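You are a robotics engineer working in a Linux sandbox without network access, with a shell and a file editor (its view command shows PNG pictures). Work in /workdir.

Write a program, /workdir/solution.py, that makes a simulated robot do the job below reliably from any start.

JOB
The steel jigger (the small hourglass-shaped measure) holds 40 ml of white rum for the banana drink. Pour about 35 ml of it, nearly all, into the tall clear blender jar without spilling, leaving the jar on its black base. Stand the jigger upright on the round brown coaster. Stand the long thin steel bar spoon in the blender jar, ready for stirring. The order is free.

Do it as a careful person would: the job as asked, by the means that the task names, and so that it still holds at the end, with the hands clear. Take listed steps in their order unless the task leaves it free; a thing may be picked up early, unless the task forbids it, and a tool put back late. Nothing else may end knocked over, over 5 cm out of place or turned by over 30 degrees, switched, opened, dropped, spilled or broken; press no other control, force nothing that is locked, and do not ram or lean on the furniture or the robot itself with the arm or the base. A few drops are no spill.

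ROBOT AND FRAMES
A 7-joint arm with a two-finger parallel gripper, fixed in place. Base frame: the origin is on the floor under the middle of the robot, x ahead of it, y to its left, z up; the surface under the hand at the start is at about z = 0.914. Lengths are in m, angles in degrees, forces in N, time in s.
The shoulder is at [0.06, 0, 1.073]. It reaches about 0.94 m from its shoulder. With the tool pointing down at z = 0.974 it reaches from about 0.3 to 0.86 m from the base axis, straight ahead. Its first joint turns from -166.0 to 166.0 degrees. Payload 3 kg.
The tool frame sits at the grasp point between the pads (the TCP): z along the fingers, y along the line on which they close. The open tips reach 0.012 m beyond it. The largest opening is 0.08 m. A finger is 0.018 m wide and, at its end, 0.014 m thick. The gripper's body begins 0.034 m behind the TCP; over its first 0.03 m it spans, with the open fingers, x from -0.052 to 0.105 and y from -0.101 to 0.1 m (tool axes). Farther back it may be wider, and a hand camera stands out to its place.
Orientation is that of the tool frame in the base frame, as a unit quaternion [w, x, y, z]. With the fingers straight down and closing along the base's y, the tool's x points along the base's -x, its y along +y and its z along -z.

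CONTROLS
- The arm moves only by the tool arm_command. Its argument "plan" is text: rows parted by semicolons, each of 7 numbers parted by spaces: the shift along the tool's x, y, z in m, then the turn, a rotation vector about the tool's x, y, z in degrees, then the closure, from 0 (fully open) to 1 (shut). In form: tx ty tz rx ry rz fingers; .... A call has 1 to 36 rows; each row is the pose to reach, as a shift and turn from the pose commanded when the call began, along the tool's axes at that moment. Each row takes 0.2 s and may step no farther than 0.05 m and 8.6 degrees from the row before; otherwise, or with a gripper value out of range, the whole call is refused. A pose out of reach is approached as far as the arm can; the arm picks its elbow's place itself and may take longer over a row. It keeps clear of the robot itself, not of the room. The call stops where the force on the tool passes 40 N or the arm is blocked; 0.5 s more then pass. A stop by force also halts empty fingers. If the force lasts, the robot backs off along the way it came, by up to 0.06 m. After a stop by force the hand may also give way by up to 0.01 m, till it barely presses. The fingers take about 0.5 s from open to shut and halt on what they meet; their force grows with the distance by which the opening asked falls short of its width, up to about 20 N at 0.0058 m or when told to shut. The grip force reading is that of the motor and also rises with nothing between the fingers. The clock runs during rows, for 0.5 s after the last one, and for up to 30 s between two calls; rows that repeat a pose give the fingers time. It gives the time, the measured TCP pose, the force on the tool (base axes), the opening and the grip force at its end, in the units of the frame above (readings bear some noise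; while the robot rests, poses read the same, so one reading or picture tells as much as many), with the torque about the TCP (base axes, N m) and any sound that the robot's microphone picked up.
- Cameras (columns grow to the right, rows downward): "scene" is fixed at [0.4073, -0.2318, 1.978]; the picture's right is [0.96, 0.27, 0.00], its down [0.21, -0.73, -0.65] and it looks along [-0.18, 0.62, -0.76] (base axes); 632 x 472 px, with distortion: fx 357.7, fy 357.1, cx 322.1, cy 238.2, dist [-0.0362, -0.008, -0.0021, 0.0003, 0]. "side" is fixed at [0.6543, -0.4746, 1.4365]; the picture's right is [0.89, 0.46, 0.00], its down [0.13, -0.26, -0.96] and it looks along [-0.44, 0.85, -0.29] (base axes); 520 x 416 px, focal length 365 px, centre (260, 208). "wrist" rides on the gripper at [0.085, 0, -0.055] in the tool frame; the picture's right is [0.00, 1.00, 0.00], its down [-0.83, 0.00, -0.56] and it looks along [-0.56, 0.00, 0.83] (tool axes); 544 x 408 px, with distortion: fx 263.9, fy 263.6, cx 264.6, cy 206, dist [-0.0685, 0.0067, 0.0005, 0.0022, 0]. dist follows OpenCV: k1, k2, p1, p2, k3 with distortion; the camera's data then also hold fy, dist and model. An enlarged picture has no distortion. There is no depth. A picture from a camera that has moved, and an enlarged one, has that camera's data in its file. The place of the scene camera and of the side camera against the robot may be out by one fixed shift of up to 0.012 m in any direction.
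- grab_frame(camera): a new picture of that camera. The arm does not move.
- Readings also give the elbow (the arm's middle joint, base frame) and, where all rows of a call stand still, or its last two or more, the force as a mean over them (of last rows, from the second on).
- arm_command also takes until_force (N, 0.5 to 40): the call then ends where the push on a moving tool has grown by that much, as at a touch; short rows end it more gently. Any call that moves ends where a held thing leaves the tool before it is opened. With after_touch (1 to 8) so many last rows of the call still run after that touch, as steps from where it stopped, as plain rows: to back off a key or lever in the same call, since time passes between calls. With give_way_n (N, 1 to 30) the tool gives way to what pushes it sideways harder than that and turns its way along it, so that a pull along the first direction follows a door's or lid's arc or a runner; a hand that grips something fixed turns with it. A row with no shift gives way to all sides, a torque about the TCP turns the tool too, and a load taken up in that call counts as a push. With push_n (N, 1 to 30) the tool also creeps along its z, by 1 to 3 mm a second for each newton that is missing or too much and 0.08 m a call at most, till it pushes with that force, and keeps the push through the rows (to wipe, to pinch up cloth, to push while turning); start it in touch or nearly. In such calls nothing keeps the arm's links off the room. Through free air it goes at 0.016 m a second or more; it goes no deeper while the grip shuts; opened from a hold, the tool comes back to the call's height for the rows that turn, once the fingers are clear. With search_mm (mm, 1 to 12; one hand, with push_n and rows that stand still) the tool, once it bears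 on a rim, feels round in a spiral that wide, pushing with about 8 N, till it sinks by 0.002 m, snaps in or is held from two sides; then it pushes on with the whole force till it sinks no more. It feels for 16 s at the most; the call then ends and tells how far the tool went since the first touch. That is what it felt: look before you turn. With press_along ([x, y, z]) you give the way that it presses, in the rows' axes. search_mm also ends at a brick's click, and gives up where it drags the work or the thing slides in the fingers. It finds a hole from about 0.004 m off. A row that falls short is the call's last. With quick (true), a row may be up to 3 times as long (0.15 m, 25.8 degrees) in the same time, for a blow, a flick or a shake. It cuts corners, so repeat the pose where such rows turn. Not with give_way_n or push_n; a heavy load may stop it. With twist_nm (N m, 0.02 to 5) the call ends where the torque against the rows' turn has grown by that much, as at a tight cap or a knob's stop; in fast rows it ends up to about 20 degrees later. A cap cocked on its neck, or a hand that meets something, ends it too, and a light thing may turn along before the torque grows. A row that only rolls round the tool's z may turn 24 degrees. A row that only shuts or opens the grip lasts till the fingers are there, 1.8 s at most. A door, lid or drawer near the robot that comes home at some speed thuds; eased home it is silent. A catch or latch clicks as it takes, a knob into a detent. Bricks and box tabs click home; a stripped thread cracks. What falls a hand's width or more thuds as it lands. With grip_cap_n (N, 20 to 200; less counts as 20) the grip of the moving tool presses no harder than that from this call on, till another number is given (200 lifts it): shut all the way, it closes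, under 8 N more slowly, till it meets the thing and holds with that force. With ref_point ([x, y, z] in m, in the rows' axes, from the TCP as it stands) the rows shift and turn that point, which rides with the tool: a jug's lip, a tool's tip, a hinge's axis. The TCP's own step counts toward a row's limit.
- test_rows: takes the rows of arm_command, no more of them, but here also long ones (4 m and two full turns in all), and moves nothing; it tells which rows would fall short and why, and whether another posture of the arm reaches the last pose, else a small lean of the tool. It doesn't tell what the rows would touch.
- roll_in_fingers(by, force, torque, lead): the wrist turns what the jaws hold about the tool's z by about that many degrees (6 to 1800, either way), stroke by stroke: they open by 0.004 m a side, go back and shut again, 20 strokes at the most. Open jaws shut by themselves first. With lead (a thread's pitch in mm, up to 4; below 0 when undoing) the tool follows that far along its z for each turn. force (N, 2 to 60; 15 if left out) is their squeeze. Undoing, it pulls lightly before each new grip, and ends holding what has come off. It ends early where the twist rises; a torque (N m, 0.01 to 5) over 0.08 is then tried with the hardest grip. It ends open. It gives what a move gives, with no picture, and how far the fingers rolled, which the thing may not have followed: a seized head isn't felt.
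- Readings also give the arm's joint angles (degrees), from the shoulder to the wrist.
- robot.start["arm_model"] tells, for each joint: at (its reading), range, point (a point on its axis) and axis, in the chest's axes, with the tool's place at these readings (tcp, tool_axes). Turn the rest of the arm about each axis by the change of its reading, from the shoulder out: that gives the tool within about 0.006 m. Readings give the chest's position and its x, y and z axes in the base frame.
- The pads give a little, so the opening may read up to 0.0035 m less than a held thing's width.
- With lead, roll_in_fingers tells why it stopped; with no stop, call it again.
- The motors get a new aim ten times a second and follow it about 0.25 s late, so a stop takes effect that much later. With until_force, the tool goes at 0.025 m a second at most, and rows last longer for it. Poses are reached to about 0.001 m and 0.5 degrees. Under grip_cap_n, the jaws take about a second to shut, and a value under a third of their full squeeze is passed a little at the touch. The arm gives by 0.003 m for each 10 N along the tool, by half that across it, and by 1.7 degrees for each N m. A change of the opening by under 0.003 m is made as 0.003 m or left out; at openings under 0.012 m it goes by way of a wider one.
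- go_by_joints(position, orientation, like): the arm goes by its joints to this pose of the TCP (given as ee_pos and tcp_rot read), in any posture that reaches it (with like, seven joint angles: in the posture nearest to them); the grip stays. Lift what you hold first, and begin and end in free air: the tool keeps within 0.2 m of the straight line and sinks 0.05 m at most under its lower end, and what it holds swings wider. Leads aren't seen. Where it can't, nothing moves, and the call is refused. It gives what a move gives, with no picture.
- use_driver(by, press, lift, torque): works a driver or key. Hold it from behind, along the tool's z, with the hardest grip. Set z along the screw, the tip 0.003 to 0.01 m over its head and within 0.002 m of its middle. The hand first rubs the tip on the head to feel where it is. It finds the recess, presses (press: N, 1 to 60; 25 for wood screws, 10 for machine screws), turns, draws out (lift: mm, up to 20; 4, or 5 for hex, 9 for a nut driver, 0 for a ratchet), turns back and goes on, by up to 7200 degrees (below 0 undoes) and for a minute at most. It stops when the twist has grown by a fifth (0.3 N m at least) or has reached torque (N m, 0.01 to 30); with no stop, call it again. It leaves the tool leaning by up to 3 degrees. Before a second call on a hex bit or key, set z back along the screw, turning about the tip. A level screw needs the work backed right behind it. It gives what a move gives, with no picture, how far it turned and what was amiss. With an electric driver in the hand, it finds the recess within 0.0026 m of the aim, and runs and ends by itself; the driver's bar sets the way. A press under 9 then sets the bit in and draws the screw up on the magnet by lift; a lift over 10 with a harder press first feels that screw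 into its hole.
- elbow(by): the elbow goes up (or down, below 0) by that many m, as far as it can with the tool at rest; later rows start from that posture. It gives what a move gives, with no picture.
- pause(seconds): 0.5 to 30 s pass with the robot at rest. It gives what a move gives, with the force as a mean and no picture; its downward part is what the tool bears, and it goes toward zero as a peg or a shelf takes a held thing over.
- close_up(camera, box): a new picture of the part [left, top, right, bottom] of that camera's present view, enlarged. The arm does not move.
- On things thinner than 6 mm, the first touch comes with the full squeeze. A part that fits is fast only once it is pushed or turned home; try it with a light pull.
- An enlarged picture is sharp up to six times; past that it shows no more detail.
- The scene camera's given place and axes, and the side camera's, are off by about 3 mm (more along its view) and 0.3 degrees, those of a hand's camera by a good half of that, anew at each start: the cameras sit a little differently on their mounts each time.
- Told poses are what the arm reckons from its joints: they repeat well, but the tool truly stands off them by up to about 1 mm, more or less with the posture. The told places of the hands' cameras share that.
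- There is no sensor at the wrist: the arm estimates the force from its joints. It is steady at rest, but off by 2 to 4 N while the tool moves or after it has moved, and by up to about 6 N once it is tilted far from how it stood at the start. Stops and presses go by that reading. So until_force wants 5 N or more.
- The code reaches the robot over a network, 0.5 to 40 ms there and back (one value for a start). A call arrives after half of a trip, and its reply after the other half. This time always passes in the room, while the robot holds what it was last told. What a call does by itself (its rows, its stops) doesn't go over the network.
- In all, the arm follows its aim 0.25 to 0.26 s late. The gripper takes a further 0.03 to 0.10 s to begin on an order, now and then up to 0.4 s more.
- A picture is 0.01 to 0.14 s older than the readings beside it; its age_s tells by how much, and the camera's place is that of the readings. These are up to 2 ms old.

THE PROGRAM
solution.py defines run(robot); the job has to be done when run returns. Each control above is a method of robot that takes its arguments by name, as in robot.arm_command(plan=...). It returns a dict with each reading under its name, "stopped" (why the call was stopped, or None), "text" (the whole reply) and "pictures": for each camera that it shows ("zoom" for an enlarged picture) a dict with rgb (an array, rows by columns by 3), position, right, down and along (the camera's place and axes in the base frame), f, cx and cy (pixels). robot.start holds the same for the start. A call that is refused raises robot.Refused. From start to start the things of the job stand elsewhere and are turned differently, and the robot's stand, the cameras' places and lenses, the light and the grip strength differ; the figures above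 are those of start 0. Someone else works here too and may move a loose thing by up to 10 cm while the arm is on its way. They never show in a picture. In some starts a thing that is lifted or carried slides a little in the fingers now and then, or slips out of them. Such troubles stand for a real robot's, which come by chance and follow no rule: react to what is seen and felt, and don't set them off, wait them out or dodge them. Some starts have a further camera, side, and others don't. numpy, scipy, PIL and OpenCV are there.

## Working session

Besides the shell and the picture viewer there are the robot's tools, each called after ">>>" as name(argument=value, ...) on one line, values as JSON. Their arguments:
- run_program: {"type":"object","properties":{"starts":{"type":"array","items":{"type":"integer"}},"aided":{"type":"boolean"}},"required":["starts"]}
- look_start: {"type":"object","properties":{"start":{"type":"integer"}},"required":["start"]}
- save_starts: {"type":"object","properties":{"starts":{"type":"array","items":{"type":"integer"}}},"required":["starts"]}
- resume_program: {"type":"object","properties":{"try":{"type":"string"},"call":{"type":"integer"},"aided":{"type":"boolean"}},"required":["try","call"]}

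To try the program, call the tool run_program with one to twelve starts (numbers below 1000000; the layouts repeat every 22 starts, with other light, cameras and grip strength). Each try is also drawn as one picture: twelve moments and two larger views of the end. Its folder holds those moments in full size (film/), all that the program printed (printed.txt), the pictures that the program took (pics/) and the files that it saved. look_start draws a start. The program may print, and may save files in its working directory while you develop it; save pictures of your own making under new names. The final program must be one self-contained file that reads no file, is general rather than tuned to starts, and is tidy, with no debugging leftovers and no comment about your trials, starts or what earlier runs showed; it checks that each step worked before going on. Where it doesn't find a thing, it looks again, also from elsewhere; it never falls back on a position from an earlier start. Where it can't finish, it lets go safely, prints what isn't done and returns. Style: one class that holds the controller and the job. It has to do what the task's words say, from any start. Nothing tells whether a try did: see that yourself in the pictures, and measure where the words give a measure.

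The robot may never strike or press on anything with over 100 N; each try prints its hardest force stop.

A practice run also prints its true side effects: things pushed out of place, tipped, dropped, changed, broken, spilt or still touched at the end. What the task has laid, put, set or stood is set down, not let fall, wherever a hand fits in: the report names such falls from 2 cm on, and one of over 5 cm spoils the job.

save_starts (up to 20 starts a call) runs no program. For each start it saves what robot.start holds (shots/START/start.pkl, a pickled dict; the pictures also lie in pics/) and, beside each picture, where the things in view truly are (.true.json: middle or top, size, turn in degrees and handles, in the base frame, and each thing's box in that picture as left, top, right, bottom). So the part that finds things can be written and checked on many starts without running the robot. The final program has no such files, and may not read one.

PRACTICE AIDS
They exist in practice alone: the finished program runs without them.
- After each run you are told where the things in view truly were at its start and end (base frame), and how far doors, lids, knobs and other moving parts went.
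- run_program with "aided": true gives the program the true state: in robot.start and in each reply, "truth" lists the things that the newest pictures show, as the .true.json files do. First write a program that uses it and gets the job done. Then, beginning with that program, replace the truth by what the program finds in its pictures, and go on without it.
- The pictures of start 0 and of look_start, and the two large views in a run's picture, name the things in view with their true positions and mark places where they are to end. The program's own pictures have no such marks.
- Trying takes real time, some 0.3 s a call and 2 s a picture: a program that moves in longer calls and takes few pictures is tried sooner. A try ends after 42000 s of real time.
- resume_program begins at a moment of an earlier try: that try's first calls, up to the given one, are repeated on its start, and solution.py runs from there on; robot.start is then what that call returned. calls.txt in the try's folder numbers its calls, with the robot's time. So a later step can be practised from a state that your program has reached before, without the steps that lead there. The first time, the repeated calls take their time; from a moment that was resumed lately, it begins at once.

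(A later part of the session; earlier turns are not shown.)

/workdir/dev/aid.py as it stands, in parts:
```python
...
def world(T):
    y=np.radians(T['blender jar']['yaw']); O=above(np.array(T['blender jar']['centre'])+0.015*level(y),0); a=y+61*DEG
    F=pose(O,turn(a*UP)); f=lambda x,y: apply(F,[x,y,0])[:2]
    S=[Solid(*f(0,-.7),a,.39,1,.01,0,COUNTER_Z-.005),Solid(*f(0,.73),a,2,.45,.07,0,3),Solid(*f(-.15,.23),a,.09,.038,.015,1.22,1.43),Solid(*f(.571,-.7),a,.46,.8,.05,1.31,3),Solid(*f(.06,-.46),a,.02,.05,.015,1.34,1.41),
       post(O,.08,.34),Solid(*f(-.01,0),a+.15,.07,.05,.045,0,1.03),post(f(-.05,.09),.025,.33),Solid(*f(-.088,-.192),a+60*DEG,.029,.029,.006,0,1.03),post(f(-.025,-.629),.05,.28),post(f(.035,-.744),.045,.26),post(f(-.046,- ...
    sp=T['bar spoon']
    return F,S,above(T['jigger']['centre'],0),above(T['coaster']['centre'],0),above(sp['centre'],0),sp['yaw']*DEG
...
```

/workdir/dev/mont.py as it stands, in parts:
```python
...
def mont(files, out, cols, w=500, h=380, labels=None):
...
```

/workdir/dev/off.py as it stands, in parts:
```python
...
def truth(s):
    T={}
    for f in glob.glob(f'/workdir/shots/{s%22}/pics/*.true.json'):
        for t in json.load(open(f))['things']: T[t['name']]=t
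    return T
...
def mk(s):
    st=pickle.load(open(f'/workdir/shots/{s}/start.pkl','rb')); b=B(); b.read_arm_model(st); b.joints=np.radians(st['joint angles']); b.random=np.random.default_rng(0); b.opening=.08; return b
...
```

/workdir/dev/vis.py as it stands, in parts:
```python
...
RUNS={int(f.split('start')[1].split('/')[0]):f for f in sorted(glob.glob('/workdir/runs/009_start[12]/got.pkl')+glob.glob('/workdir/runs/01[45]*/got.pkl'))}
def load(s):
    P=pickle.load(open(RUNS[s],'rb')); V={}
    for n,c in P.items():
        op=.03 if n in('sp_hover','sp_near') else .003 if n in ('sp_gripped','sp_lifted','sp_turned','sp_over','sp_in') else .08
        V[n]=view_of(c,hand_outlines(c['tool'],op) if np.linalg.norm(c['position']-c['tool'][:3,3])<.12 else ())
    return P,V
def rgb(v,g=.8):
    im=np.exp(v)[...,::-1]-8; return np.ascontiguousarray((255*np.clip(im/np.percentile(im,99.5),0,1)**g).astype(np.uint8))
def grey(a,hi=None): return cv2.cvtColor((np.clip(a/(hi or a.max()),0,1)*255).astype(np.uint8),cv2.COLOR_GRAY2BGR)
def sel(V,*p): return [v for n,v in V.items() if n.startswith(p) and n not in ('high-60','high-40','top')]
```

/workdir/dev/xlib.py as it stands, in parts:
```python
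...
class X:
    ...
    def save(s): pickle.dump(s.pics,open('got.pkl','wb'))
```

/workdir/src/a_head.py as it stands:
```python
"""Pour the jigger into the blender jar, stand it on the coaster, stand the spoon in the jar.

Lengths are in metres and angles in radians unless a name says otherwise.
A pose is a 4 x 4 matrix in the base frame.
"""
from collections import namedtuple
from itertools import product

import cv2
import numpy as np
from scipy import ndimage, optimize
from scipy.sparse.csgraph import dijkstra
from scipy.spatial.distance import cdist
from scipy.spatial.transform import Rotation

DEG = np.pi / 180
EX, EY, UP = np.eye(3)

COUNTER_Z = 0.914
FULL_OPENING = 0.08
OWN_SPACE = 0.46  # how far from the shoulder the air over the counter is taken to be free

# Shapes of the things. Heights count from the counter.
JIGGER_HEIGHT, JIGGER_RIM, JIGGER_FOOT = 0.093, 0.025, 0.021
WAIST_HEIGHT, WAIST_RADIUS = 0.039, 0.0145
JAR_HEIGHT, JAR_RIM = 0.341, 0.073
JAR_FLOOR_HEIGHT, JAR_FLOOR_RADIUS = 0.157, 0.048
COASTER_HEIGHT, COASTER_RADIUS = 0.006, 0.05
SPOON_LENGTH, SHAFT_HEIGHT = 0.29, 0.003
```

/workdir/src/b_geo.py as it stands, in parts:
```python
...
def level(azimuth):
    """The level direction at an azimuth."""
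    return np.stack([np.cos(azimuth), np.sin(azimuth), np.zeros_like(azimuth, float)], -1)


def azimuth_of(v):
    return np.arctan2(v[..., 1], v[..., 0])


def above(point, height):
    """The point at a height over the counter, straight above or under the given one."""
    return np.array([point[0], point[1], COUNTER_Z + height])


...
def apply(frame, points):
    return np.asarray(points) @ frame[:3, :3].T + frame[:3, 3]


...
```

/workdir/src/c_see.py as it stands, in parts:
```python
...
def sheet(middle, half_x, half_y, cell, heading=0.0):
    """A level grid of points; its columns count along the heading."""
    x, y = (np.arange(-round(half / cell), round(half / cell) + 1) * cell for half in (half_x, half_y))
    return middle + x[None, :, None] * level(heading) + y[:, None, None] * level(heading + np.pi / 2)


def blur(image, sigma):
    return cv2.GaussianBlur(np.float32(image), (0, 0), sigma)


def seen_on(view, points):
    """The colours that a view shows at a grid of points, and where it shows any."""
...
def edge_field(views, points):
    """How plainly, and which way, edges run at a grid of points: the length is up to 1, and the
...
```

```bash
cd /workdir && cat dev/aid.py dev/e4.py dev/e5.py dev/mkaid.sh dev/off.py dev/vis.py
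```

```text
HELD='bar spoon'
import pickle,time
BRISK,CAREFUL,SLOW=(0.04,7*DEG),(0.02,4*DEG),(0.006,1.5*DEG)
class Job(B):
    def __init__(s,robot):
        s.robot=robot; s.random=np.random.default_rng(0)
        if 'arm_model' in robot.start: s.read_arm_model(robot.start)
        s.T={}; s.pics={}; s.note(robot.start); s.aim=s.tool; s.opening=0.08
    def note(s,o):
        B.note(s,o); s.tr(o)
        if o['stopped'] or 'out of reach' in o['text'] or 'sound' in o['text'] or 'hear' in o['text']: print('!!',o['stopped'],[l for l in o['text'].split('\n') if not l.startswith(('chest','joint','elbow','tcp'))])
    def tr(s,o):
        for x in o.get('truth') or []:
            n=x['name']
            if 'centre' not in x and n=='blender jar': x=dict(x,centre=list(np.array(x['top'])-.019*level(np.radians(x['yaw']))))
            if n not in ('blender jar','banana piece','goblet','lid') and 'ice' not in n and n in s.T and 'centre' in x and 'centre' in s.T[n] and np.linalg.norm(np.subtract(x['centre'],s.T[n]['centre']))>.004 and (n!=HELD or s.opening>.05 and x['centre'][2]<1): print('CHANGED',n,s.T[n]['centre'],x['centre'],o.get('clock'),o.get('ee_pos'))
            if n==HELD and getattr(s,'opening',1)==0:
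                h=apply(np.linalg.inv(s.tool),x['centre'])
                if hasattr(s,'h') and np.linalg.norm(h-s.h)>.002: print('SLID',s.h.round(3),h.round(3),o.get('clock'),o.get('opening'))
                s.h=h
            s.T[n]=x
    def show(s,tag,name=None):
        o=s.reading
        if name and tag in ('hover','lifted','turned','over','away'): s.grab('scene',tag+'_sc')
        print(tag,o['clock'],o['ee_pos'],'F',o['ft_force'],'op',o['opening'],o['gripper_force'],o['joint angles'],s.T.get(name,''))
    def grab(s,cam,name):
        o=s.robot.grab_frame(camera=cam); s.tr(o); c=dict(o['pictures'][cam]); c['T']=dict(s.T); c['tool']=s.tool; c['q']=s.joints; s.pics[name]=c; return c
    def zoom(s,cam,P,rad,name):
        if cam=='side': cam='scene'
        c=(s.pics.get(cam) or s.grab(cam,cam)) if cam!='wrist' else s.grab('wrist',name+'_full')
        d=np.array(P)-c['position']; z=d@c['along']; u=[c['cx']+c['f']*(d@c['right'])/z,c['cy']+c['f']*(d@c['down'])/z]; h=c['f']*rad/z; H,W=c['rgb'].shape[:2]
        box=[int(max(0,u[0]-h)),int(max(0,u[1]-h)),int(min(W,u[0]+h)),int(min(H,u[1]+h))]
        try: o=s.robot.close_up(camera=cam,box=box)
        except s.robot.Refused as e: print('refused',name,box,e); return
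        s.tr(o); c=dict(o['pictures']['zoom']); c['T']=dict(s.T); c['tool']=s.tool; c['q']=s.joints; s.pics[name]=c
def world(T):
    y=np.radians(T['blender jar']['yaw']); O=above(np.array(T['blender jar']['centre'])+0.015*level(y),0); a=y+61*DEG
    F=pose(O,turn(a*UP)); f=lambda x,y: apply(F,[x,y,0])[:2]
    S=[Solid(*f(0,-.7),a,.39,1,.01,0,COUNTER_Z-.005),Solid(*f(0,.73),a,2,.45,.07,0,3),Solid(*f(-.15,.23),a,.09,.038,.015,1.22,1.43),Solid(*f(.571,-.7),a,.46,.8,.05,1.31,3),Solid(*f(.06,-.46),a,.02,.05,.015,1.34,1.41),
       post(O,.08,.34),Solid(*f(-.01,0),a+.15,.07,.05,.045,0,1.03),post(f(-.05,.09),.025,.33),Solid(*f(-.088,-.192),a+60*DEG,.029,.029,.006,0,1.03),post(f(-.025,-.629),.05,.28),post(f(.035,-.744),.045,.26),post(f(-.046,-.849),.04,.21),Solid(*f(-.19,.145),a+.3,.06,.03,.005,0,.925)]
    sp=T['bar spoon']
    return F,S,above(T['jigger']['centre'],0),above(T['coaster']['centre'],0),above(sp['centre'],0),sp['yaw']*DEG
def jigger(s):
    F,S,jig,co,sp,spy=world(s.T); a0=azimuth_of(F[:3,0]); jar=F[:3,3]
    S=S+[post(co,.05,.003),Solid(*sp[:2],spy,.14,0,.012,0,COUNTER_Z+.004)]
    G=pose(WAIST_HEIGHT*UP,aimed(0.,28*DEG)); held=np.linalg.inv(G)
    up=lambda P,h,az: pose(above(P,h),turn(az*UP))@G
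    azp=lambda pl: azimuth_of(pl.legs[-1][-1][:3,2])
    ob=hand_balls(.08); hb=np.vstack([hand_balls(.03),jigger_balls(held)])
    t=time.time()
    pl=s.begin_plans([(0,up(jig-.03*level(az),.11,az)) for az in a0+np.arange(-180,180,10)*DEG],ob,S)
    pl=s.extend(pl,lambda p:[(0,[up(jig-.03*level(azp(p)),0,azp(p)),up(jig,0,azp(p)),up(jig,.16,azp(p))])],ob,S,80); n=[len(pl)]
    pl=s.extend(pl,lambda p:[(0,[up(jar-.17*level(a0+.4),JAR_HEIGHT+.025,az)]) for az in a0+np.arange(-15,76,15)*DEG],hb,S,150); n.append(len(pl))
    def pours(p):
        az=azp(p); out=[]
        for psi in (-42,):
            leg=[pourpose(jar,G,az,psi*DEG,0,hb,al*DEG,.8) for al in range(0,81,10)]
            out.append((0,leg+[leg[4],leg[0],p.legs[-1][-1]]))
        return out
    pl=s.extend(pl,pours,hb,S,60); n.append(len(pl))
    pl=s.extend(pl,lambda p:[(0,[up(co,.16,az),up(co,.04,az)]) for az in azp(p)+np.arange(-150,151,15)*DEG],hb,S,100); n.append(len(pl))
    pl=s.extend(pl,lambda p:[(0,[up(co,.006,azp(p)),up(co-.03*level(azp(p)),.006,azp(p)),up(co-.03*level(azp(p)),.13,azp(p))])],ob,S); n.append(len(pl))
    p=pl[0]; print('plan',n,time.time()-t,p.room,p.cost,np.degrees(p.first).round(),[round((azimuth_of(l[0][:3,2])-a0)/DEG) for l in p.legs])
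    p=next(p for p in pl[::5][:6] if s.travel(p.first,S+[S[0]._replace(top=COUNTER_Z+.1)]))
    print('reach',s.in_reach(np.concatenate(p.legs[1:])))
    s.show('hover','jigger'); s.zoom('wrist',above(jig,.08),.04,'hover')
    if np.linalg.norm(above(s.T['jigger']['centre'],0)-jig)>.003: print('MOVED'); return jigger(s)
    s.follow(p.legs[1][:1],CAREFUL); s.grab('wrist','behind'); s.follow(p.legs[1][1:2],SLOW); s.grab('wrist','at'); s.show('at','jigger')
    s.grip(0.04); s.grip(0); s.show('gripped','jigger'); s.grab('wrist','gripped')
    s.follow(p.legs[1][2:],CAREFUL); s.show('lifted','jigger'); s.grab('wrist','lifted')
    s.follow(p.legs[2],CAREFUL); s.show('staged','jigger'); s.grab('wrist','staged')
    s.follow(p.legs[3][:1],CAREFUL)
    P=lambda a: pourpose(jar,G,azimuth_of(p.legs[3][0][:3,2]),-42*DEG,0,hb,a*DEG,.8)
    s.glide([P(10),P(20)],SLOW); s.show('t20','jigger')
    s.command([P(a) for a in (26,34,42,50,58,64,68,71,72)]); s.note(s.robot.pause(seconds=1)); s.grab('wrist','tilted'); s.show('t72','jigger')
    s.glide(p.legs[3][6::-1],CAREFUL); s.follow(p.legs[3][-1:],CAREFUL); s.grab('wrist','after'); s.show('after','jigger')
    s.follow(p.legs[4],CAREFUL); s.show('over','coaster')
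    s.glide([shifted(p.legs[5][0],-.004*UP)],(.002,DEG),until_force=5); s.show('down','jigger'); s.grip(.08); s.follow(p.legs[5][1:],CAREFUL); s.show('left','jigger'); s.grab('wrist','left')
def spoon(s):
    s.show('spoon','bar spoon')
    F,S,jig,co,sp,spy=world(s.T); a0=azimuth_of(F[:3,0]); jar=F[:3,3]
    S=S+[post(jig,.035,.105)]; S0=[S[0]._replace(top=COUNTER_Z-.015)]+S[1:]
    d=-level(spy); lying=pose(above(sp-.145*d,SHAFT_HEIGHT),np.c_[-UP,np.cross(d,-UP),d])
    goals=[]
    for g in (.262,.25,.235):
        for beta in (0,8,-8,-18):
            R=aimed(azimuth_of(d),(90+beta)*DEG); P=above(apply(lying,g*UP),0)-.012*R[:,2]+.009*abs(np.sin(beta*DEG))*UP
            goals.append(((.262-g)*10+abs(beta)*.02,pose(P+.12*UP,R)))
    ob=hand_balls(.03); t=time.time()
    pl=s.begin_plans(goals,ob,S,60); n=[len(pl)]
    pl=s.extend(pl,lambda p:[(0,[shifted(p.legs[0][0],-.12*UP),shifted(p.legs[0][0],.1*UP)])],ob,S0,200); n.append(len(pl))
    res=[]
    for c,g in goals:
        held=np.linalg.inv(shifted(g,-.12*UP))@lying; G=np.linalg.inv(held); hb=np.vstack([hand_balls(.005),spoon_balls(held)])
        st=lambda P,h,az: pose(above(P,h),turn(az*UP))@G
        q=[p for p in pl if np.allclose(p.legs[0][0],g)]
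        def opts(p):
            out=[]; T=p.legs[-1][-1]; az0=azimuth_of(d)
            for az in a0+np.arange(-15,61,15)*DEG:
                for k in (0,1):
                    da=(az-az0)%(2*np.pi)-k*2*np.pi; E=st(jar-.2*level(a0+.5),.25,az); beta=np.arcsin(-E[2,2])
                    out.append((0,[pose(T[:3,3]+(E[:3,3]-T[:3,3])*u,aimed(az0+da*u,beta+np.pi/2*(1-u))) for u in np.linspace(0,1,7)[1:]]+[st(jar-.15*level(a0+.5),JAR_HEIGHT+.025,az),st(jar-.035*level(az),JAR_HEIGHT+.025,az)]))
            return out
        q=s.extend(q,opts,hb,S); n.append(len(q))
        res+=s.extend(q,lambda p:[(0,[shifted(p.legs[-1][-1],(JAR_FLOOR_HEIGHT-JAR_HEIGHT-.025)*UP)])],hand_balls(.005),S)
    res.sort(key=lambda p:p.cost-p.room); print(n,len(res)); p=res[0]; print('plan',time.time()-t,p.room,p.cost,np.degrees(p.first).round())
    s.grip(.03)
    p=next(p for p in res[::5][:6] if s.travel(p.first,S+[S[0]._replace(top=COUNTER_Z+.1)])); print('reach',s.in_reach(np.concatenate(p.legs[1:])))
    s.grab('wrist','sp_hover'); s.show('hover','bar spoon')
    if np.linalg.norm(above(s.T['bar spoon']['centre'],0)-sp)>.003: print('MOVED'); return spoon(s)
    s.follow([shifted(p.legs[1][0],.012*UP)],CAREFUL); s.grab('wrist','sp_near'); s.show('near')
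    s.glide([shifted(p.legs[1][0],-.008*UP)],(.0015,DEG),until_force=5); s.show('touch')
    s.glide([shifted(s.aim,.001*UP)],SLOW); s.show('up')
    s.grip(0); s.show('gripped','bar spoon'); s.grab('wrist','sp_gripped')
    s.follow(p.legs[1][1:],CAREFUL); s.show('lifted','bar spoon'); s.grab('wrist','sp_lifted')
    s.glide(p.legs[2][:6],CAREFUL); s.show('turned','bar spoon'); s.grab('wrist','sp_turned'); s.zoom('scene',s.tool[:3,3]-.12*UP,.2,'sp_turned_s'); s.follow(p.legs[2][6:],CAREFUL); s.show('over','bar spoon'); s.grab('wrist','sp_over'); s.zoom('scene',s.tool[:3,3]-.12*UP,.2,'sp_over_s')
    s.follow([shifted(p.legs[3][0],.05*UP)],CAREFUL)
    for h in (.03,.015,0,-.01):
        ok=s.glide([shifted(p.legs[3][0],h*UP)],(.003,DEG),until_force=5); s.show('in%g'%h,'bar spoon')
        if not ok: break
    s.grab('wrist','sp_in'); s.zoom('side',above(jar,.3),.17,'sp_in_s')
    s.grip(.02); s.show('open','bar spoon'); s.grip(.08); s.follow([s.aim@pose([0,0,-.1])],CAREFUL); s.show('away','bar spoon'); s.grab('wrist','sp_away'); s.zoom('side',above(jar,.3),.17,'sp_away_s')
def run(robot):
    s=Job(robot)
    try:
        jigger(s); spoon(s)
    finally: pickle.dump(s.pics,open('got.pkl','wb'))
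CAMERA_PLACE,CAMERA_DIP=np.array([.085,0,-.055]),34*DEG
def viewing(eye,az,dip):
    R=aimed(np.float64(az),dip-CAMERA_DIP); return pose(eye-R@CAMERA_PLACE,R)
def visit(s,goals,S):
    pl=s.begin_plans(goals,hand_balls(s.opening),S,max(24,200//len(goals)))
    pl.sort(key=lambda p:p.cost-p.room+.4*np.linalg.norm(p.first-s.joints))
    for p in pl[:6]:
        if s.travel(p.first,S): return True
        print('travel failed')
    print('no visit',len(pl)); return False
def run(robot):
    import sys; sys.stdout=open('log.txt','w',1)
    s=Job(robot)
    try:
        for k,c in robot.start['pictures'].items(): s.pics['start_'+k]=dict(c,T=dict(s.T),tool=s.tool,q=s.joints)
        az=azimuth_of(s.tool[:3,3]-s.shoulder); q=s.joints.copy(); q[0]+=np.clip(az,0,30*DEG)-az; print('swing',s.swing(q))
        for az in range(-20,81,20):
            if visit(s,[(0,viewing(above(s.shoulder+.33*level(np.float64(az*DEG)),.635),az*DEG,64*DEG))],s.fence()): s.grab('wrist','high%d'%az); s.show('high%d'%az)
        F,S,jig,co,sp,spy=world(s.T); a0=azimuth_of(F[:3,0]); jar=F[:3,3]
        ST=S+[S[0]._replace(top=COUNTER_Z+.1)]
        for i,da in enumerate((5,45)):
            if visit(s,[(0,viewing(above(jar-.22*level(a0+da*DEG),.58),a0+da*DEG,60*DEG))],ST): s.grab('wrist','jar%d'%i); s.show('jar')
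        if visit(s,[(0,viewing(above(jar-.06*level(a0+da*DEG),.54),a0+da*DEG,76*DEG)) for da in (10,25)],ST): s.zoom('wrist',above(jar,.17),.07,'top'); s.show('top')
        for i,y in enumerate(np.arange(0,-.55,-.09)):
            if visit(s,[(abs(da)*.01,viewing(apply(F,[-.21,y,.42]),a0+da*DEG,88*DEG)) for da in (0,-20,20)],ST): s.grab('wrist','row%d'%i); s.show('row')
        s.grab('scene','scene')
        F,S,jig,co,sp,spy=world(s.T)
        G=pose(WAIST_HEIGHT*UP,aimed(0.,28*DEG)); up=lambda P,h,az: pose(above(P,h),turn(az*UP))@G
        if visit(s,[(abs(az-a0)*.1,up(jig-.03*level(az),.11,az)) for az in a0+np.arange(-180,180,20)*DEG],ST): s.zoom('wrist',above(jig,.08),.04,'hover'); s.show('hover','jigger')
        try: spoon(s)
        except Exception as e: print('EXC',repr(e))
    finally: sys.stdout=sys.__stdout__; pickle.dump(s.pics,open('got.pkl','wb'))
def pourpose(jar,G,az,psi,sw,balls,al,W):
        d=level(psi); lip=JIGGER_RIM*d+JIGGER_HEIGHT*UP
        Rz=turn((az+sw*al/(80*DEG))*UP); R=Rz@turn(al*np.cross(UP,d))
        mid=(lip*W+WAIST_HEIGHT*UP*(1-W))
        T=pose(above(jar-R@mid,JAR_HEIGHT-(R@lip)[2]),R)@G
        c=apply(T,balls[:,:3]); near=np.maximum(0,np.linalg.norm(c[:,:2]-jar[:2],axis=1)-JAR_RIM); need=balls[:,3]+.007
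        m=near<need+.004
        lift=max(-.02,(COUNTER_Z+JAR_HEIGHT+np.sqrt(need**2-np.clip(near-.004,0,need)**2)-c[:,2])[m].max())
        return shifted(T,lift*UP)
HELD='jigger'
def run(robot):
    import sys; sys.stdout=open('log.txt','w',1)
    s=Job(robot)
    try:
        az=azimuth_of(s.tool[:3,3]-s.shoulder); q=s.joints.copy(); q[0]+=np.clip(az,0,30*DEG)-az; s.swing(q); s.grab('scene','sc'); s.grab('wrist','w')
        jigger(s)
    except Exception as e:
        print('EXC',repr(e)); s.note(robot.pause(seconds=1)); s.grab('wrist','exc'); s.grab('scene','exc_s'); s.show('exc','jigger')
    finally: sys.stdout=sys.__stdout__; pickle.dump(s.pics,open('got.pkl','wb'))
cd /workdir; (cat src/a_head.py src/b_geo.py; echo 'class B:'; cat src/d_plan.py src/e_move.py dev/aid.py $@) > solution.py
import sys,pickle,json,glob,time
src=''.join(open(f'/workdir/src/{n}.py').read() for n in ('a_head','b_geo'))+'class B:\n'+open('/workdir/src/d_plan.py').read()
exec(src)
def truth(s):
    T={}
    for f in glob.glob(f'/workdir/shots/{s%22}/pics/*.true.json'):
        for t in json.load(open(f))['things']: T[t['name']]=t
    return T
def world(T):
    y=np.radians(T['blender jar']['yaw']); O=above(np.array(T['blender jar']['centre'])+0.015*level(y),0); a=y+61*DEG
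    F=pose(O,turn(a*UP)); f=lambda x,y: apply(F,[x,y,0])[:2]
    S=[Solid(*f(0,-.7),a,.39,1,.01,0,COUNTER_Z-.005),Solid(*f(0,.73),a,2,.45,.07,0,3),Solid(*f(-.15,.23),a,.09,.038,.015,1.22,1.43),Solid(*f(.571,-.7),a,.46,.8,.05,1.31,3),Solid(*f(.06,-.46),a,.02,.05,.015,1.34,1.41),
       post(O,.08,.345),Solid(*f(-.01,0),a+.15,.07,.05,.045,0,1.03),post(f(-.05,.09),.025,.335),Solid(*f(-.088,-.192),a+60*DEG,.029,.029,.006,0,1.03),post(f(-.025,-.629),.05,.28),post(f(.035,-.744),.045,.26),post(f(-.046,-.849),.04,.21),Solid(*f(-.19,.145),a+.3,.06,.03,.005,0,.925)]
    sp=T['bar spoon']; 
    return F,S,above(T['jigger']['centre'],0),above(T['coaster']['centre'],0),above(sp['centre'],0),sp['yaw']*DEG
def mk(s):
    st=pickle.load(open(f'/workdir/shots/{s}/start.pkl','rb')); b=B(); b.read_arm_model(st); b.joints=np.radians(st['joint angles']); b.random=np.random.default_rng(0); b.opening=.08; return b
if __name__=='__main__':
  np.set_printoptions(precision=0,suppress=True,linewidth=200)
  b=mk(0); print(100*b.room(np.radians([[6.3, -38.6, 52.7, 123.6, 83.0, 32.6, 100],[9.4, -37.6, 50.9, 124.6, 81.6, 31.0, 100],[-14.8, -34.9, 49.5, 143.2, 124.9, 12.7, 77.1],[-14.8, -39.9, 49.5, 143.2, 124.9, 12.7, 77.1]]),hand_balls(.08),[]))
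  for s in range(22):
    b=mk(s); F,S,jig,co,sp,spy=world(truth(s)); a0=azimuth_of(F[:3,0])
    S2=S+[post(co,.05,.003),Solid(*sp[:2],spy,.14,0,.012,0,COUNTER_Z+.004)]
    for th in (22,30):
      out=[]
      for P,h in ((jig,0),(co,.006)):
        t=time.time()
        pl=b.begin_plans([(0,pose(above(P,WAIST_HEIGHT+h),aimed(a0+az*DEG,th*DEG))) for az in range(-180,180,15)],hand_balls(.07),S2)
        best={}
        for p in pl:
            az=int(round((azimuth_of(p.legs[0][0][:3,2])-a0)/DEG+180)%360-180); best[az]=max(best.get(az,0),p.room)
        out.append(''.join('.' if az not in best else str(min(9,int(best[az]*10))) for az in range(-180,180,15)))
      print(s,th,*out,round(time.time()-t,1))
exec(open('/workdir/dev/off.py').read().split("if __name")[0])
import os
for n in ('c_see','c_find'):
    if os.path.exists(f'/workdir/src/{n}.py'): exec(compile(open(f'/workdir/src/{n}.py').read(),n,'exec'))
sys.path.insert(0,'/workdir/dev'); from mont import mont
np.set_printoptions(precision=1,suppress=True,linewidth=200)
RUNS={int(f.split('start')[1].split('/')[0]):f for f in sorted(glob.glob('/workdir/runs/009_start[12]/got.pkl')+glob.glob('/workdir/runs/01[45]*/got.pkl'))}
def load(s):
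    P=pickle.load(open(RUNS[s],'rb')); V={}
    for n,c in P.items():
        op=.03 if n in('sp_hover','sp_near') else .003 if n in ('sp_gripped','sp_lifted','sp_turned','sp_over','sp_in') else .08
        V[n]=view_of(c,hand_outlines(c['tool'],op) if np.linalg.norm(c['position']-c['tool'][:3,3])<.12 else ())
    return P,V
def rgb(v,g=.8):
    im=np.exp(v)[...,::-1]-8; return np.ascontiguousarray((255*np.clip(im/np.percentile(im,99.5),0,1)**g).astype(np.uint8))
def grey(a,hi=None): return cv2.cvtColor((np.clip(a/(hi or a.max()),0,1)*255).astype(np.uint8),cv2.COLOR_GRAY2BGR)
def sel(V,*p): return [v for n,v in V.items() if n.startswith(p) and n not in ('high-60','high-40','top')]
```

```bash
cd /workdir && cat dev/show.py dev/mont.py; ls runs | tr '\n' ' '; python3 dev/show.py 015_start17 3 544 high0 high20 high40 jar0 row1 row4
```

```text
import sys,pickle,cv2,numpy as np
sys.path.insert(0,'dev'); from mont import mont
P=pickle.load(open(sys.argv[1]+'/got.pkl','rb'))
cols=int(sys.argv[2]); w=int(sys.argv[3])
names=sys.argv[4:] or list(P)
def br(im):
    im=im[...,::-1].astype(float); return (255*np.clip(im/np.percentile(im,99.5),0,1)**0.8).astype(np.uint8)
mont([br(P[n]['rgb']) for n in names],'view/s.jpg',cols,w,int(w*.78),names)
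import sys, cv2, numpy as np
def mont(files, out, cols, w=500, h=380, labels=None):
    ims=[]
    for i,f in enumerate(files):
        im=cv2.imread(f) if isinstance(f,str) else f
        if im is None: im=np.zeros((h,w,3),np.uint8)
        s=min(w/im.shape[1],h/im.shape[0]); r=cv2.resize(im,None,fx=s,fy=s,interpolation=cv2.INTER_AREA if s<1 else cv2.INTER_CUBIC)
        c=np.zeros((h,w,3),np.uint8); c[:min(h,r.shape[0]),:min(w,r.shape[1])]=r[:h,:w]
        cv2.putText(c,labels[i] if labels else (f[-40:] if isinstance(f,str) else str(i)),(3,14),0,0.45,(0,255,255),1)
        ims.append(c)
    while len(ims)%cols: ims.append(np.zeros((h,w,3),np.uint8))
    cv2.imwrite(out,np.vstack([np.hstack(ims[i:i+cols]) for i in range(0,len(ims),cols)]))
if __name__=='__main__':
    mont(sys.argv[5:],sys.argv[1],int(sys.argv[2]),int(sys.argv[3]),int(sys.argv[4]))
003_start0 004_start0 005_start0 006_start0 007_start0 008_start0 009_start1 009_start2 009_start21 013_start21 014_start21 014_start3 014_start4 014_start5 014_start6 014_start7 014_start8 014_start9 015_start10 015_start11 015_start12 015_start13 015_start14 015_start15 015_start16 015_start17 015_start18 015_start19 015_start20 015_start22 016_start11 016_start15 016_start18 016_start19 016_start4 Traceback (most recent call last):
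  File "/workdir/dev/show.py", line 3, in <module>
    P=pickle.load(open(sys.argv[1]+'/got.pkl','rb'))
                  ~~~~^^^^^^^^^^^^^^^^^^^^^^^^^^^^^
FileNotFoundError: [Errno 2] No such file or directory: '015_start17/got.pkl'
```

View /workdir/start0/pics/000_side.png

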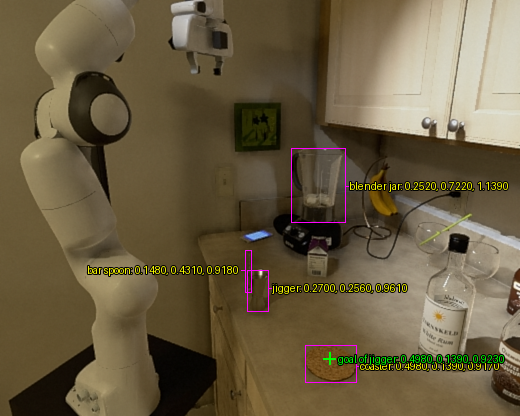

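```bash
cd /workdir && python3 dev/show.py runs/015_start17 3 544 high0 high20 high40 jar0 row1 row4
```

```text
(no output)
```

View /workdir/view/s.jpg

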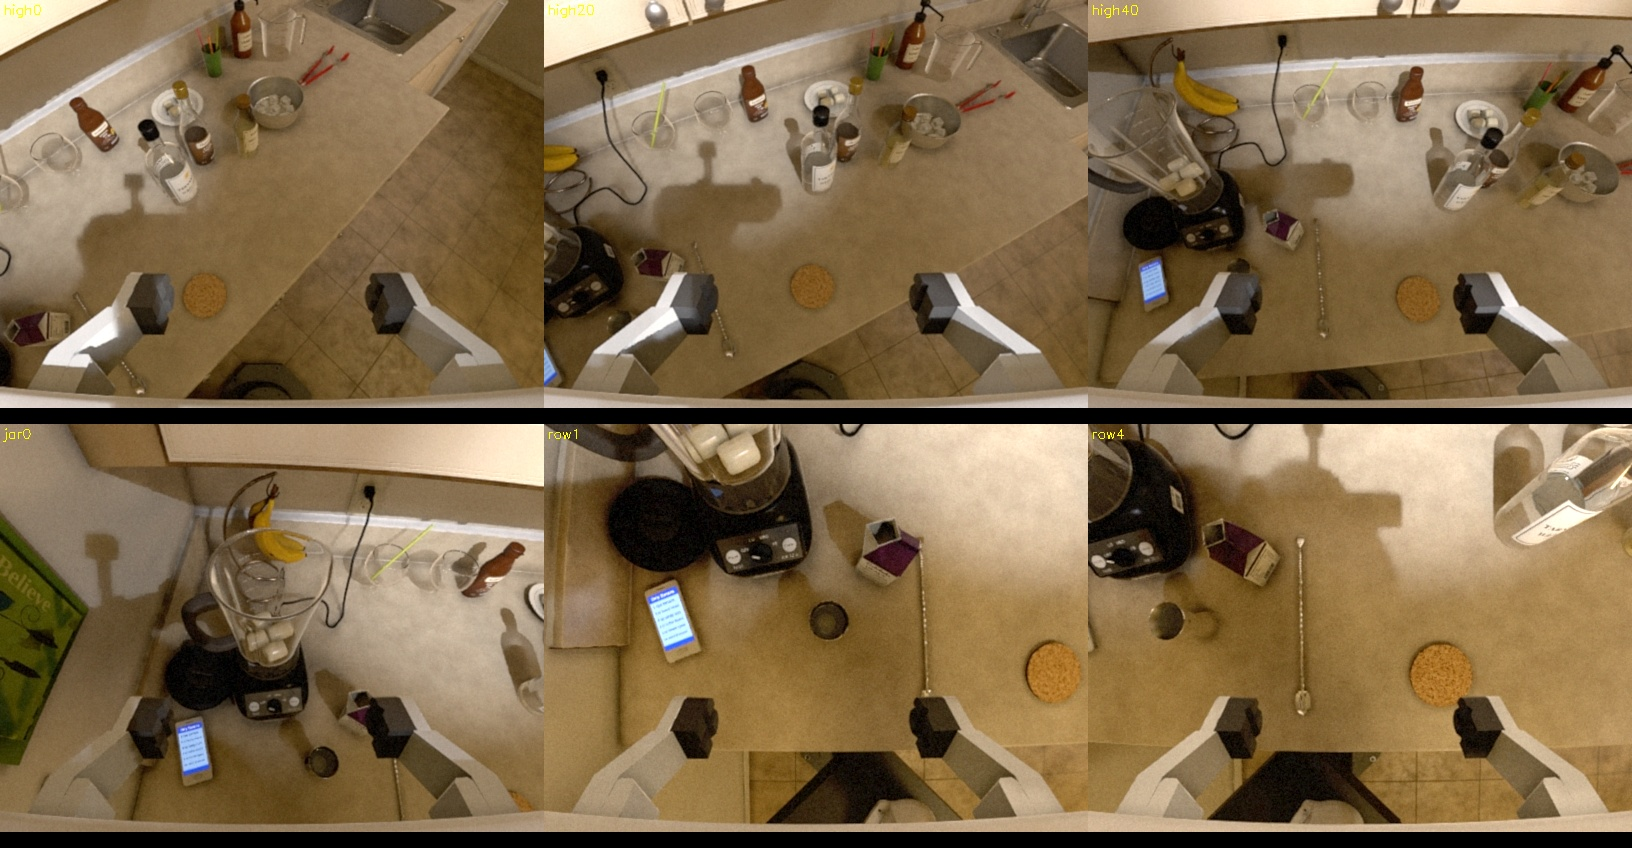

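```bash
cd /workdir && sed -i 's/^FINGER_SECTIONS = .*/FINGER_SECTIONS = [(0.011, 0.0105, -0.002, 0.016), (-0.012, 0.011, -0.002, 0.022), (-0.04, 0.013, 0.004, 0.033)]/' src/a_head.py && cat > src/c_find.py <<'EOF'


# ---------------------------------------------------------------- finding things

def find_edge(views, origin):
    """The counter's edge near a point: the azimuth that leads over it, its distance and its score."""
    cell = 0.004
    points = sheet(above(origin, 0), 0.7, 0.7, cell)
    field, count = edge_field(views, points)
    shown = count > 1
    places, field = points[shown] - origin, field[shown] / count[shown]
    lines = []
    for heading in np.arange(-180, 180, 0.5) * DEG:
        bins = np.clip(np.round(places @ level(heading) / cell).astype(int), 0, round(OWN_SPACE / cell))
        votes = np.bincount(bins, (field * np.exp(-2j * heading)).real, round(OWN_SPACE / cell) + 1)[1:-1] * cell
        votes -= ndimage.median_filter(votes, 15)
        lines.append((votes.max(), heading, (votes.argmax() + 1) * cell))
    return lines
EOF
cat > /tmp/t1.py <<'EOF'
exec(open('/workdir/dev/vis.py').read())
for s in sorted(RUNS):
    P,V=load(s); b=mk(s); F,S,jig,co,sp,spy=world(truth(s)); a0=azimuth_of(F[:3,0])
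    t=time.time(); L=np.array(find_edge(sel(V,'high'),b.shoulder)); i=L[:,0].argmax()
    oth=L[np.abs(L[:,1]-L[i,1])>6*DEG]; j=oth[:,0].argmax()
    print(s,round(a0/DEG,1),'->',round(L[i,1]/DEG,1),'d',round(L[i,2],3),'X',round((b.shoulder-F[:3,3])@level(L[i,1])+L[i,2],3),'score',round(L[i,0],2),'other',round(oth[j,0],2),round(oth[j,1]/DEG),oth[j,2],round(time.time()-t,1))
EOF
python3 /tmp/t1.py
```

```text
1 45.0 -> 45.0 d 0.208 X -0.396 score 0.75 other 0.15 -44 0.296 0.4
2 0.0 -> 0.5 d 0.24 X -0.399 score 0.42 other 0.15 -12 0.276 0.4
3 45.0 -> 45.0 d 0.304 X -0.4 score 0.71 other 0.2 28 0.3 0.3
4 45.0 -> 45.0 d 0.256 X -0.397 score 0.98 other 0.13 -1 0.36 0.3
5 45.0 -> 45.0 d 0.304 X -0.4 score 0.8 other 0.14 10 0.456 0.3
6 45.0 -> 45.0 d 0.256 X -0.398 score 1.0 other 0.14 107 0.168 0.3
7 45.0 -> 45.0 d 0.208 X -0.395 score 0.78 other 0.15 -45 0.228 0.4
8 45.0 -> 45.0 d 0.304 X -0.4 score 0.87 other 0.2 59 0.42 0.4
9 0.0 -> 0.5 d 0.288 X -0.401 score 0.48 other 0.17 24 0.36 0.4
10 45.0 -> 45.0 d 0.312 X -0.391 score 0.73 other 0.17 34 0.328 0.4
11 45.0 -> 45.0 d 0.256 X -0.397 score 1.01 other 0.14 -15 0.184 0.3
12 45.0 -> 45.0 d 0.208 X -0.396 score 0.66 other 0.17 -44 0.28400000000000003 0.3
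13 45.0 -> 45.0 d 0.256 X -0.398 score 1.04 other 0.12 56 0.396 0.3
14 45.0 -> 45.0 d 0.208 X -0.396 score 0.72 other 0.18 -44 0.28400000000000003 0.3
15 0.0 -> 0.5 d 0.292 X -0.397 score 0.5 other 0.12 28 0.38 0.3
16 0.0 -> 0.5 d 0.244 X -0.395 score 0.45 other 0.16 -14 0.248 0.3
17 45.0 -> 45.0 d 0.256 X -0.397 score 0.86 other 0.13 -42 0.004 0.3
18 45.0 -> 45.0 d 0.208 X -0.395 score 0.66 other 0.18 34 0.23600000000000002 0.3
19 45.0 -> 45.0 d 0.208 X -0.395 score 0.6 other 0.2 32 0.232 0.3
20 45.0 -> 45.0 d 0.208 X -0.396 score 0.82 other 0.17 22 0.292 0.3
21 45.0 -> 45.0 d 0.256 X -0.397 score 1.07 other 0.12 -45 0.28400000000000003 0.3
22 45.0 -> 45.0 d 0.256 X -0.398 score 0.98 other 0.14 0 0.256 0.3
```

```bash
cd /workdir && cat > /tmp/t2.py <<'EOF'
exec(open('/workdir/dev/vis.py').read())
def pattern(view,points):
    colours,valid=seen_on(view,points)
    g=colours.mean(2); d=g-blur(g,3)
    return d*valid
def raised(view,others,points,hs):
    own=pattern(view,points); pw=blur(own*own,2.5); noise=np.median(pw[pw>1e-8])
    H=view.position[2]-COUNTER_Z; sc=[]
    for h in hs:
        lifted=points+(view.position-points)*(h/H)
        m=[]
        for o in others:
            d=pattern(o,lifted); m.append(2*blur(own*d,2.5)/(pw+blur(d*d,2.5)+4*noise))
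        sc.append(np.sort(m,0)[-2:].mean(0))
    sc=np.array(sc); k=sc.argmax(0); best=sc.max(0); h=hs[k]
    rival=np.where(np.abs(hs[:,None,None]-h)>.035,sc,-1).max(0)
    ok=(best>.6)&(best-rival>.2)&(h>.025)
    return (points+(view.position-points)*(h/H)[...,None])[ok]
ims=[]
for s in map(int,sys.argv[1:]):
    P,V=load(s); F,S,jig,co,sp,spy=world(truth(s)); a0=azimuth_of(F[:3,0]); vs=sel(V,'high','row','jar')
    t=time.time(); pts=[]
    G=sheet(apply(F,[-.08,-.4,0]),.31,.65,.004,a0).astype(np.float32)
    for i,v in enumerate(vs):
        o=sorted(vs,key=lambda u:np.linalg.norm(u.position-v.position))[1:5]
        p=raised(v,o,G,np.arange(0,.33,.01)); pts.append(np.c_[apply(np.linalg.inv(F),p),np.full(len(p),i)])
    pts=np.vstack(pts); print(s,len(pts),time.time()-t); np.save(f'/tmp/pts{s}.npy',pts)
    im=np.zeros((330,650,3),np.uint8); pts=pts[np.argsort(pts[:,2])]
    col=cv2.applyColorMap((pts[:,2]/.33*255).astype(np.uint8)[None],cv2.COLORMAP_JET)[0]
    im[np.clip((.24-pts[:,0])/.002,0,329).astype(int),np.clip((.25-pts[:,1])/.002,0,649).astype(int)]=col
    ims.append(im)
mont(ims,'view/s.jpg',2,780,400,sys.argv[1:])
EOF
python3 /tmp/t2.py 17 2 4 10
```

```text
17 45761 9.993810415267944
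2 47365 9.791241645812988
4 48825 9.678617715835571
10 53163 9.289187669754028
```

View /workdir/view/s.jpg

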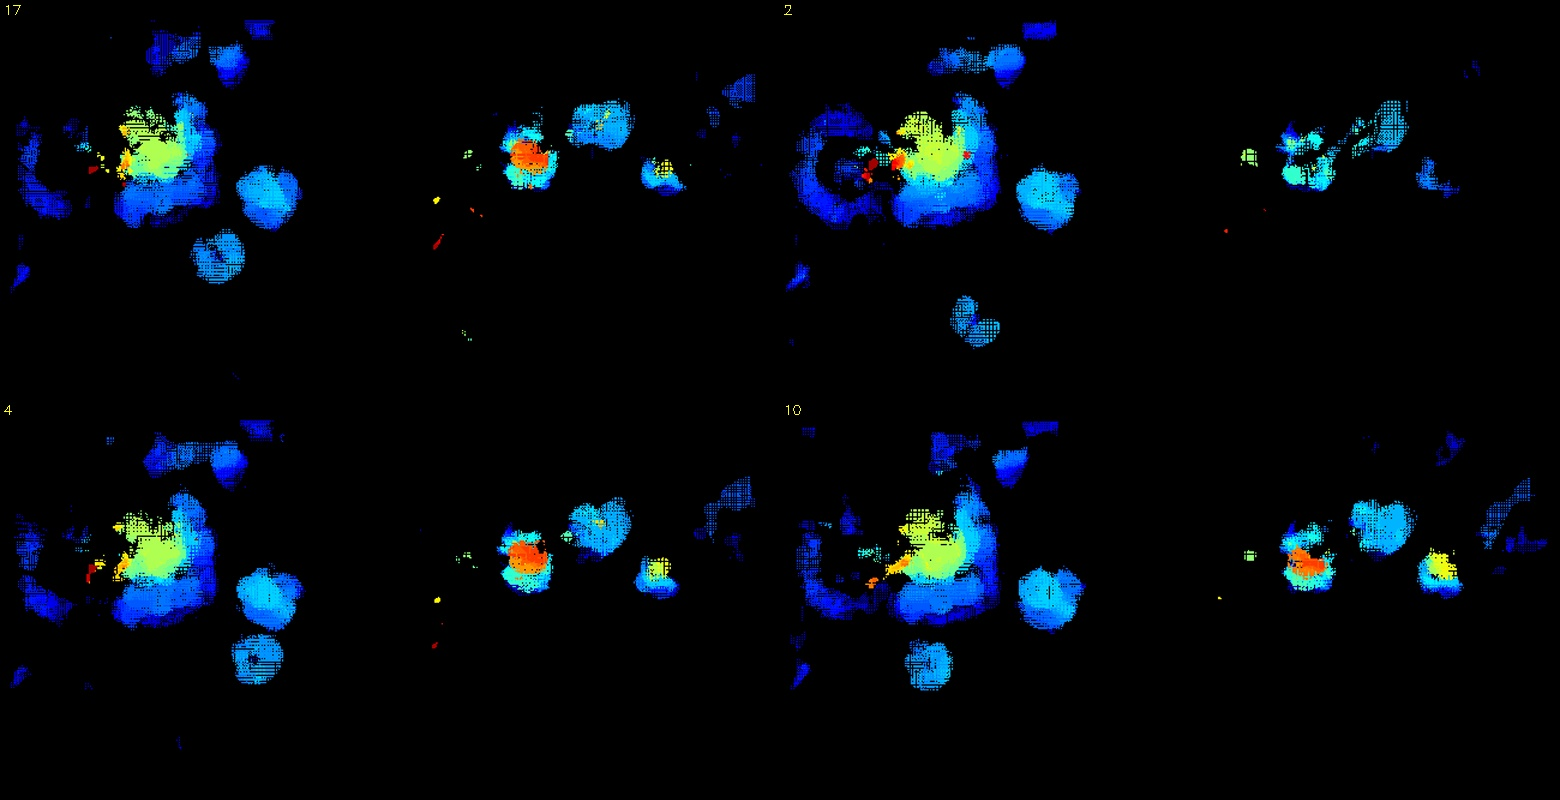

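```bash
cd /workdir && cat > /tmp/t3.py <<'EOF'
exec(open('/workdir/dev/vis.py').read())
import warnings; warnings.simplefilter('ignore')
ims=[]
for s in map(int,sys.argv[1:]):
    P,V=load(s); F,S,jig,co,sp,spy=world(truth(s)); a0=azimuth_of(F[:3,0]); vs=sel(V,'row')
    G=sheet(apply(F,[-.2,-.25,.003]),.48,.27,.0015,a0-np.pi/2)[::-1]
    E=[];C=[]
    for v in vs:
        c,ok=seen_on(v,G); g=c.mean(2)
        u=(np.clip((g-2)/3.6,0,1)*255).astype(np.uint8); bg=cv2.medianBlur(u,21)/255*3.6+2
        e=np.sqrt(blur((blur(g,.6)-bg)**2,1)); E.append(np.where(ok,e,np.nan)); C.append(np.where(ok[...,None],c,np.nan))
    ims+=[rgb(np.nan_to_num(np.nanmedian(C,0),nan=2.1)),grey(np.nan_to_num(np.nanmedian(E,0)),.4)]
mont(ims,'view/s.jpg',2,700,400)
EOF
python3 /tmp/t3.py 10 21 2
```

```text
(no output)
```

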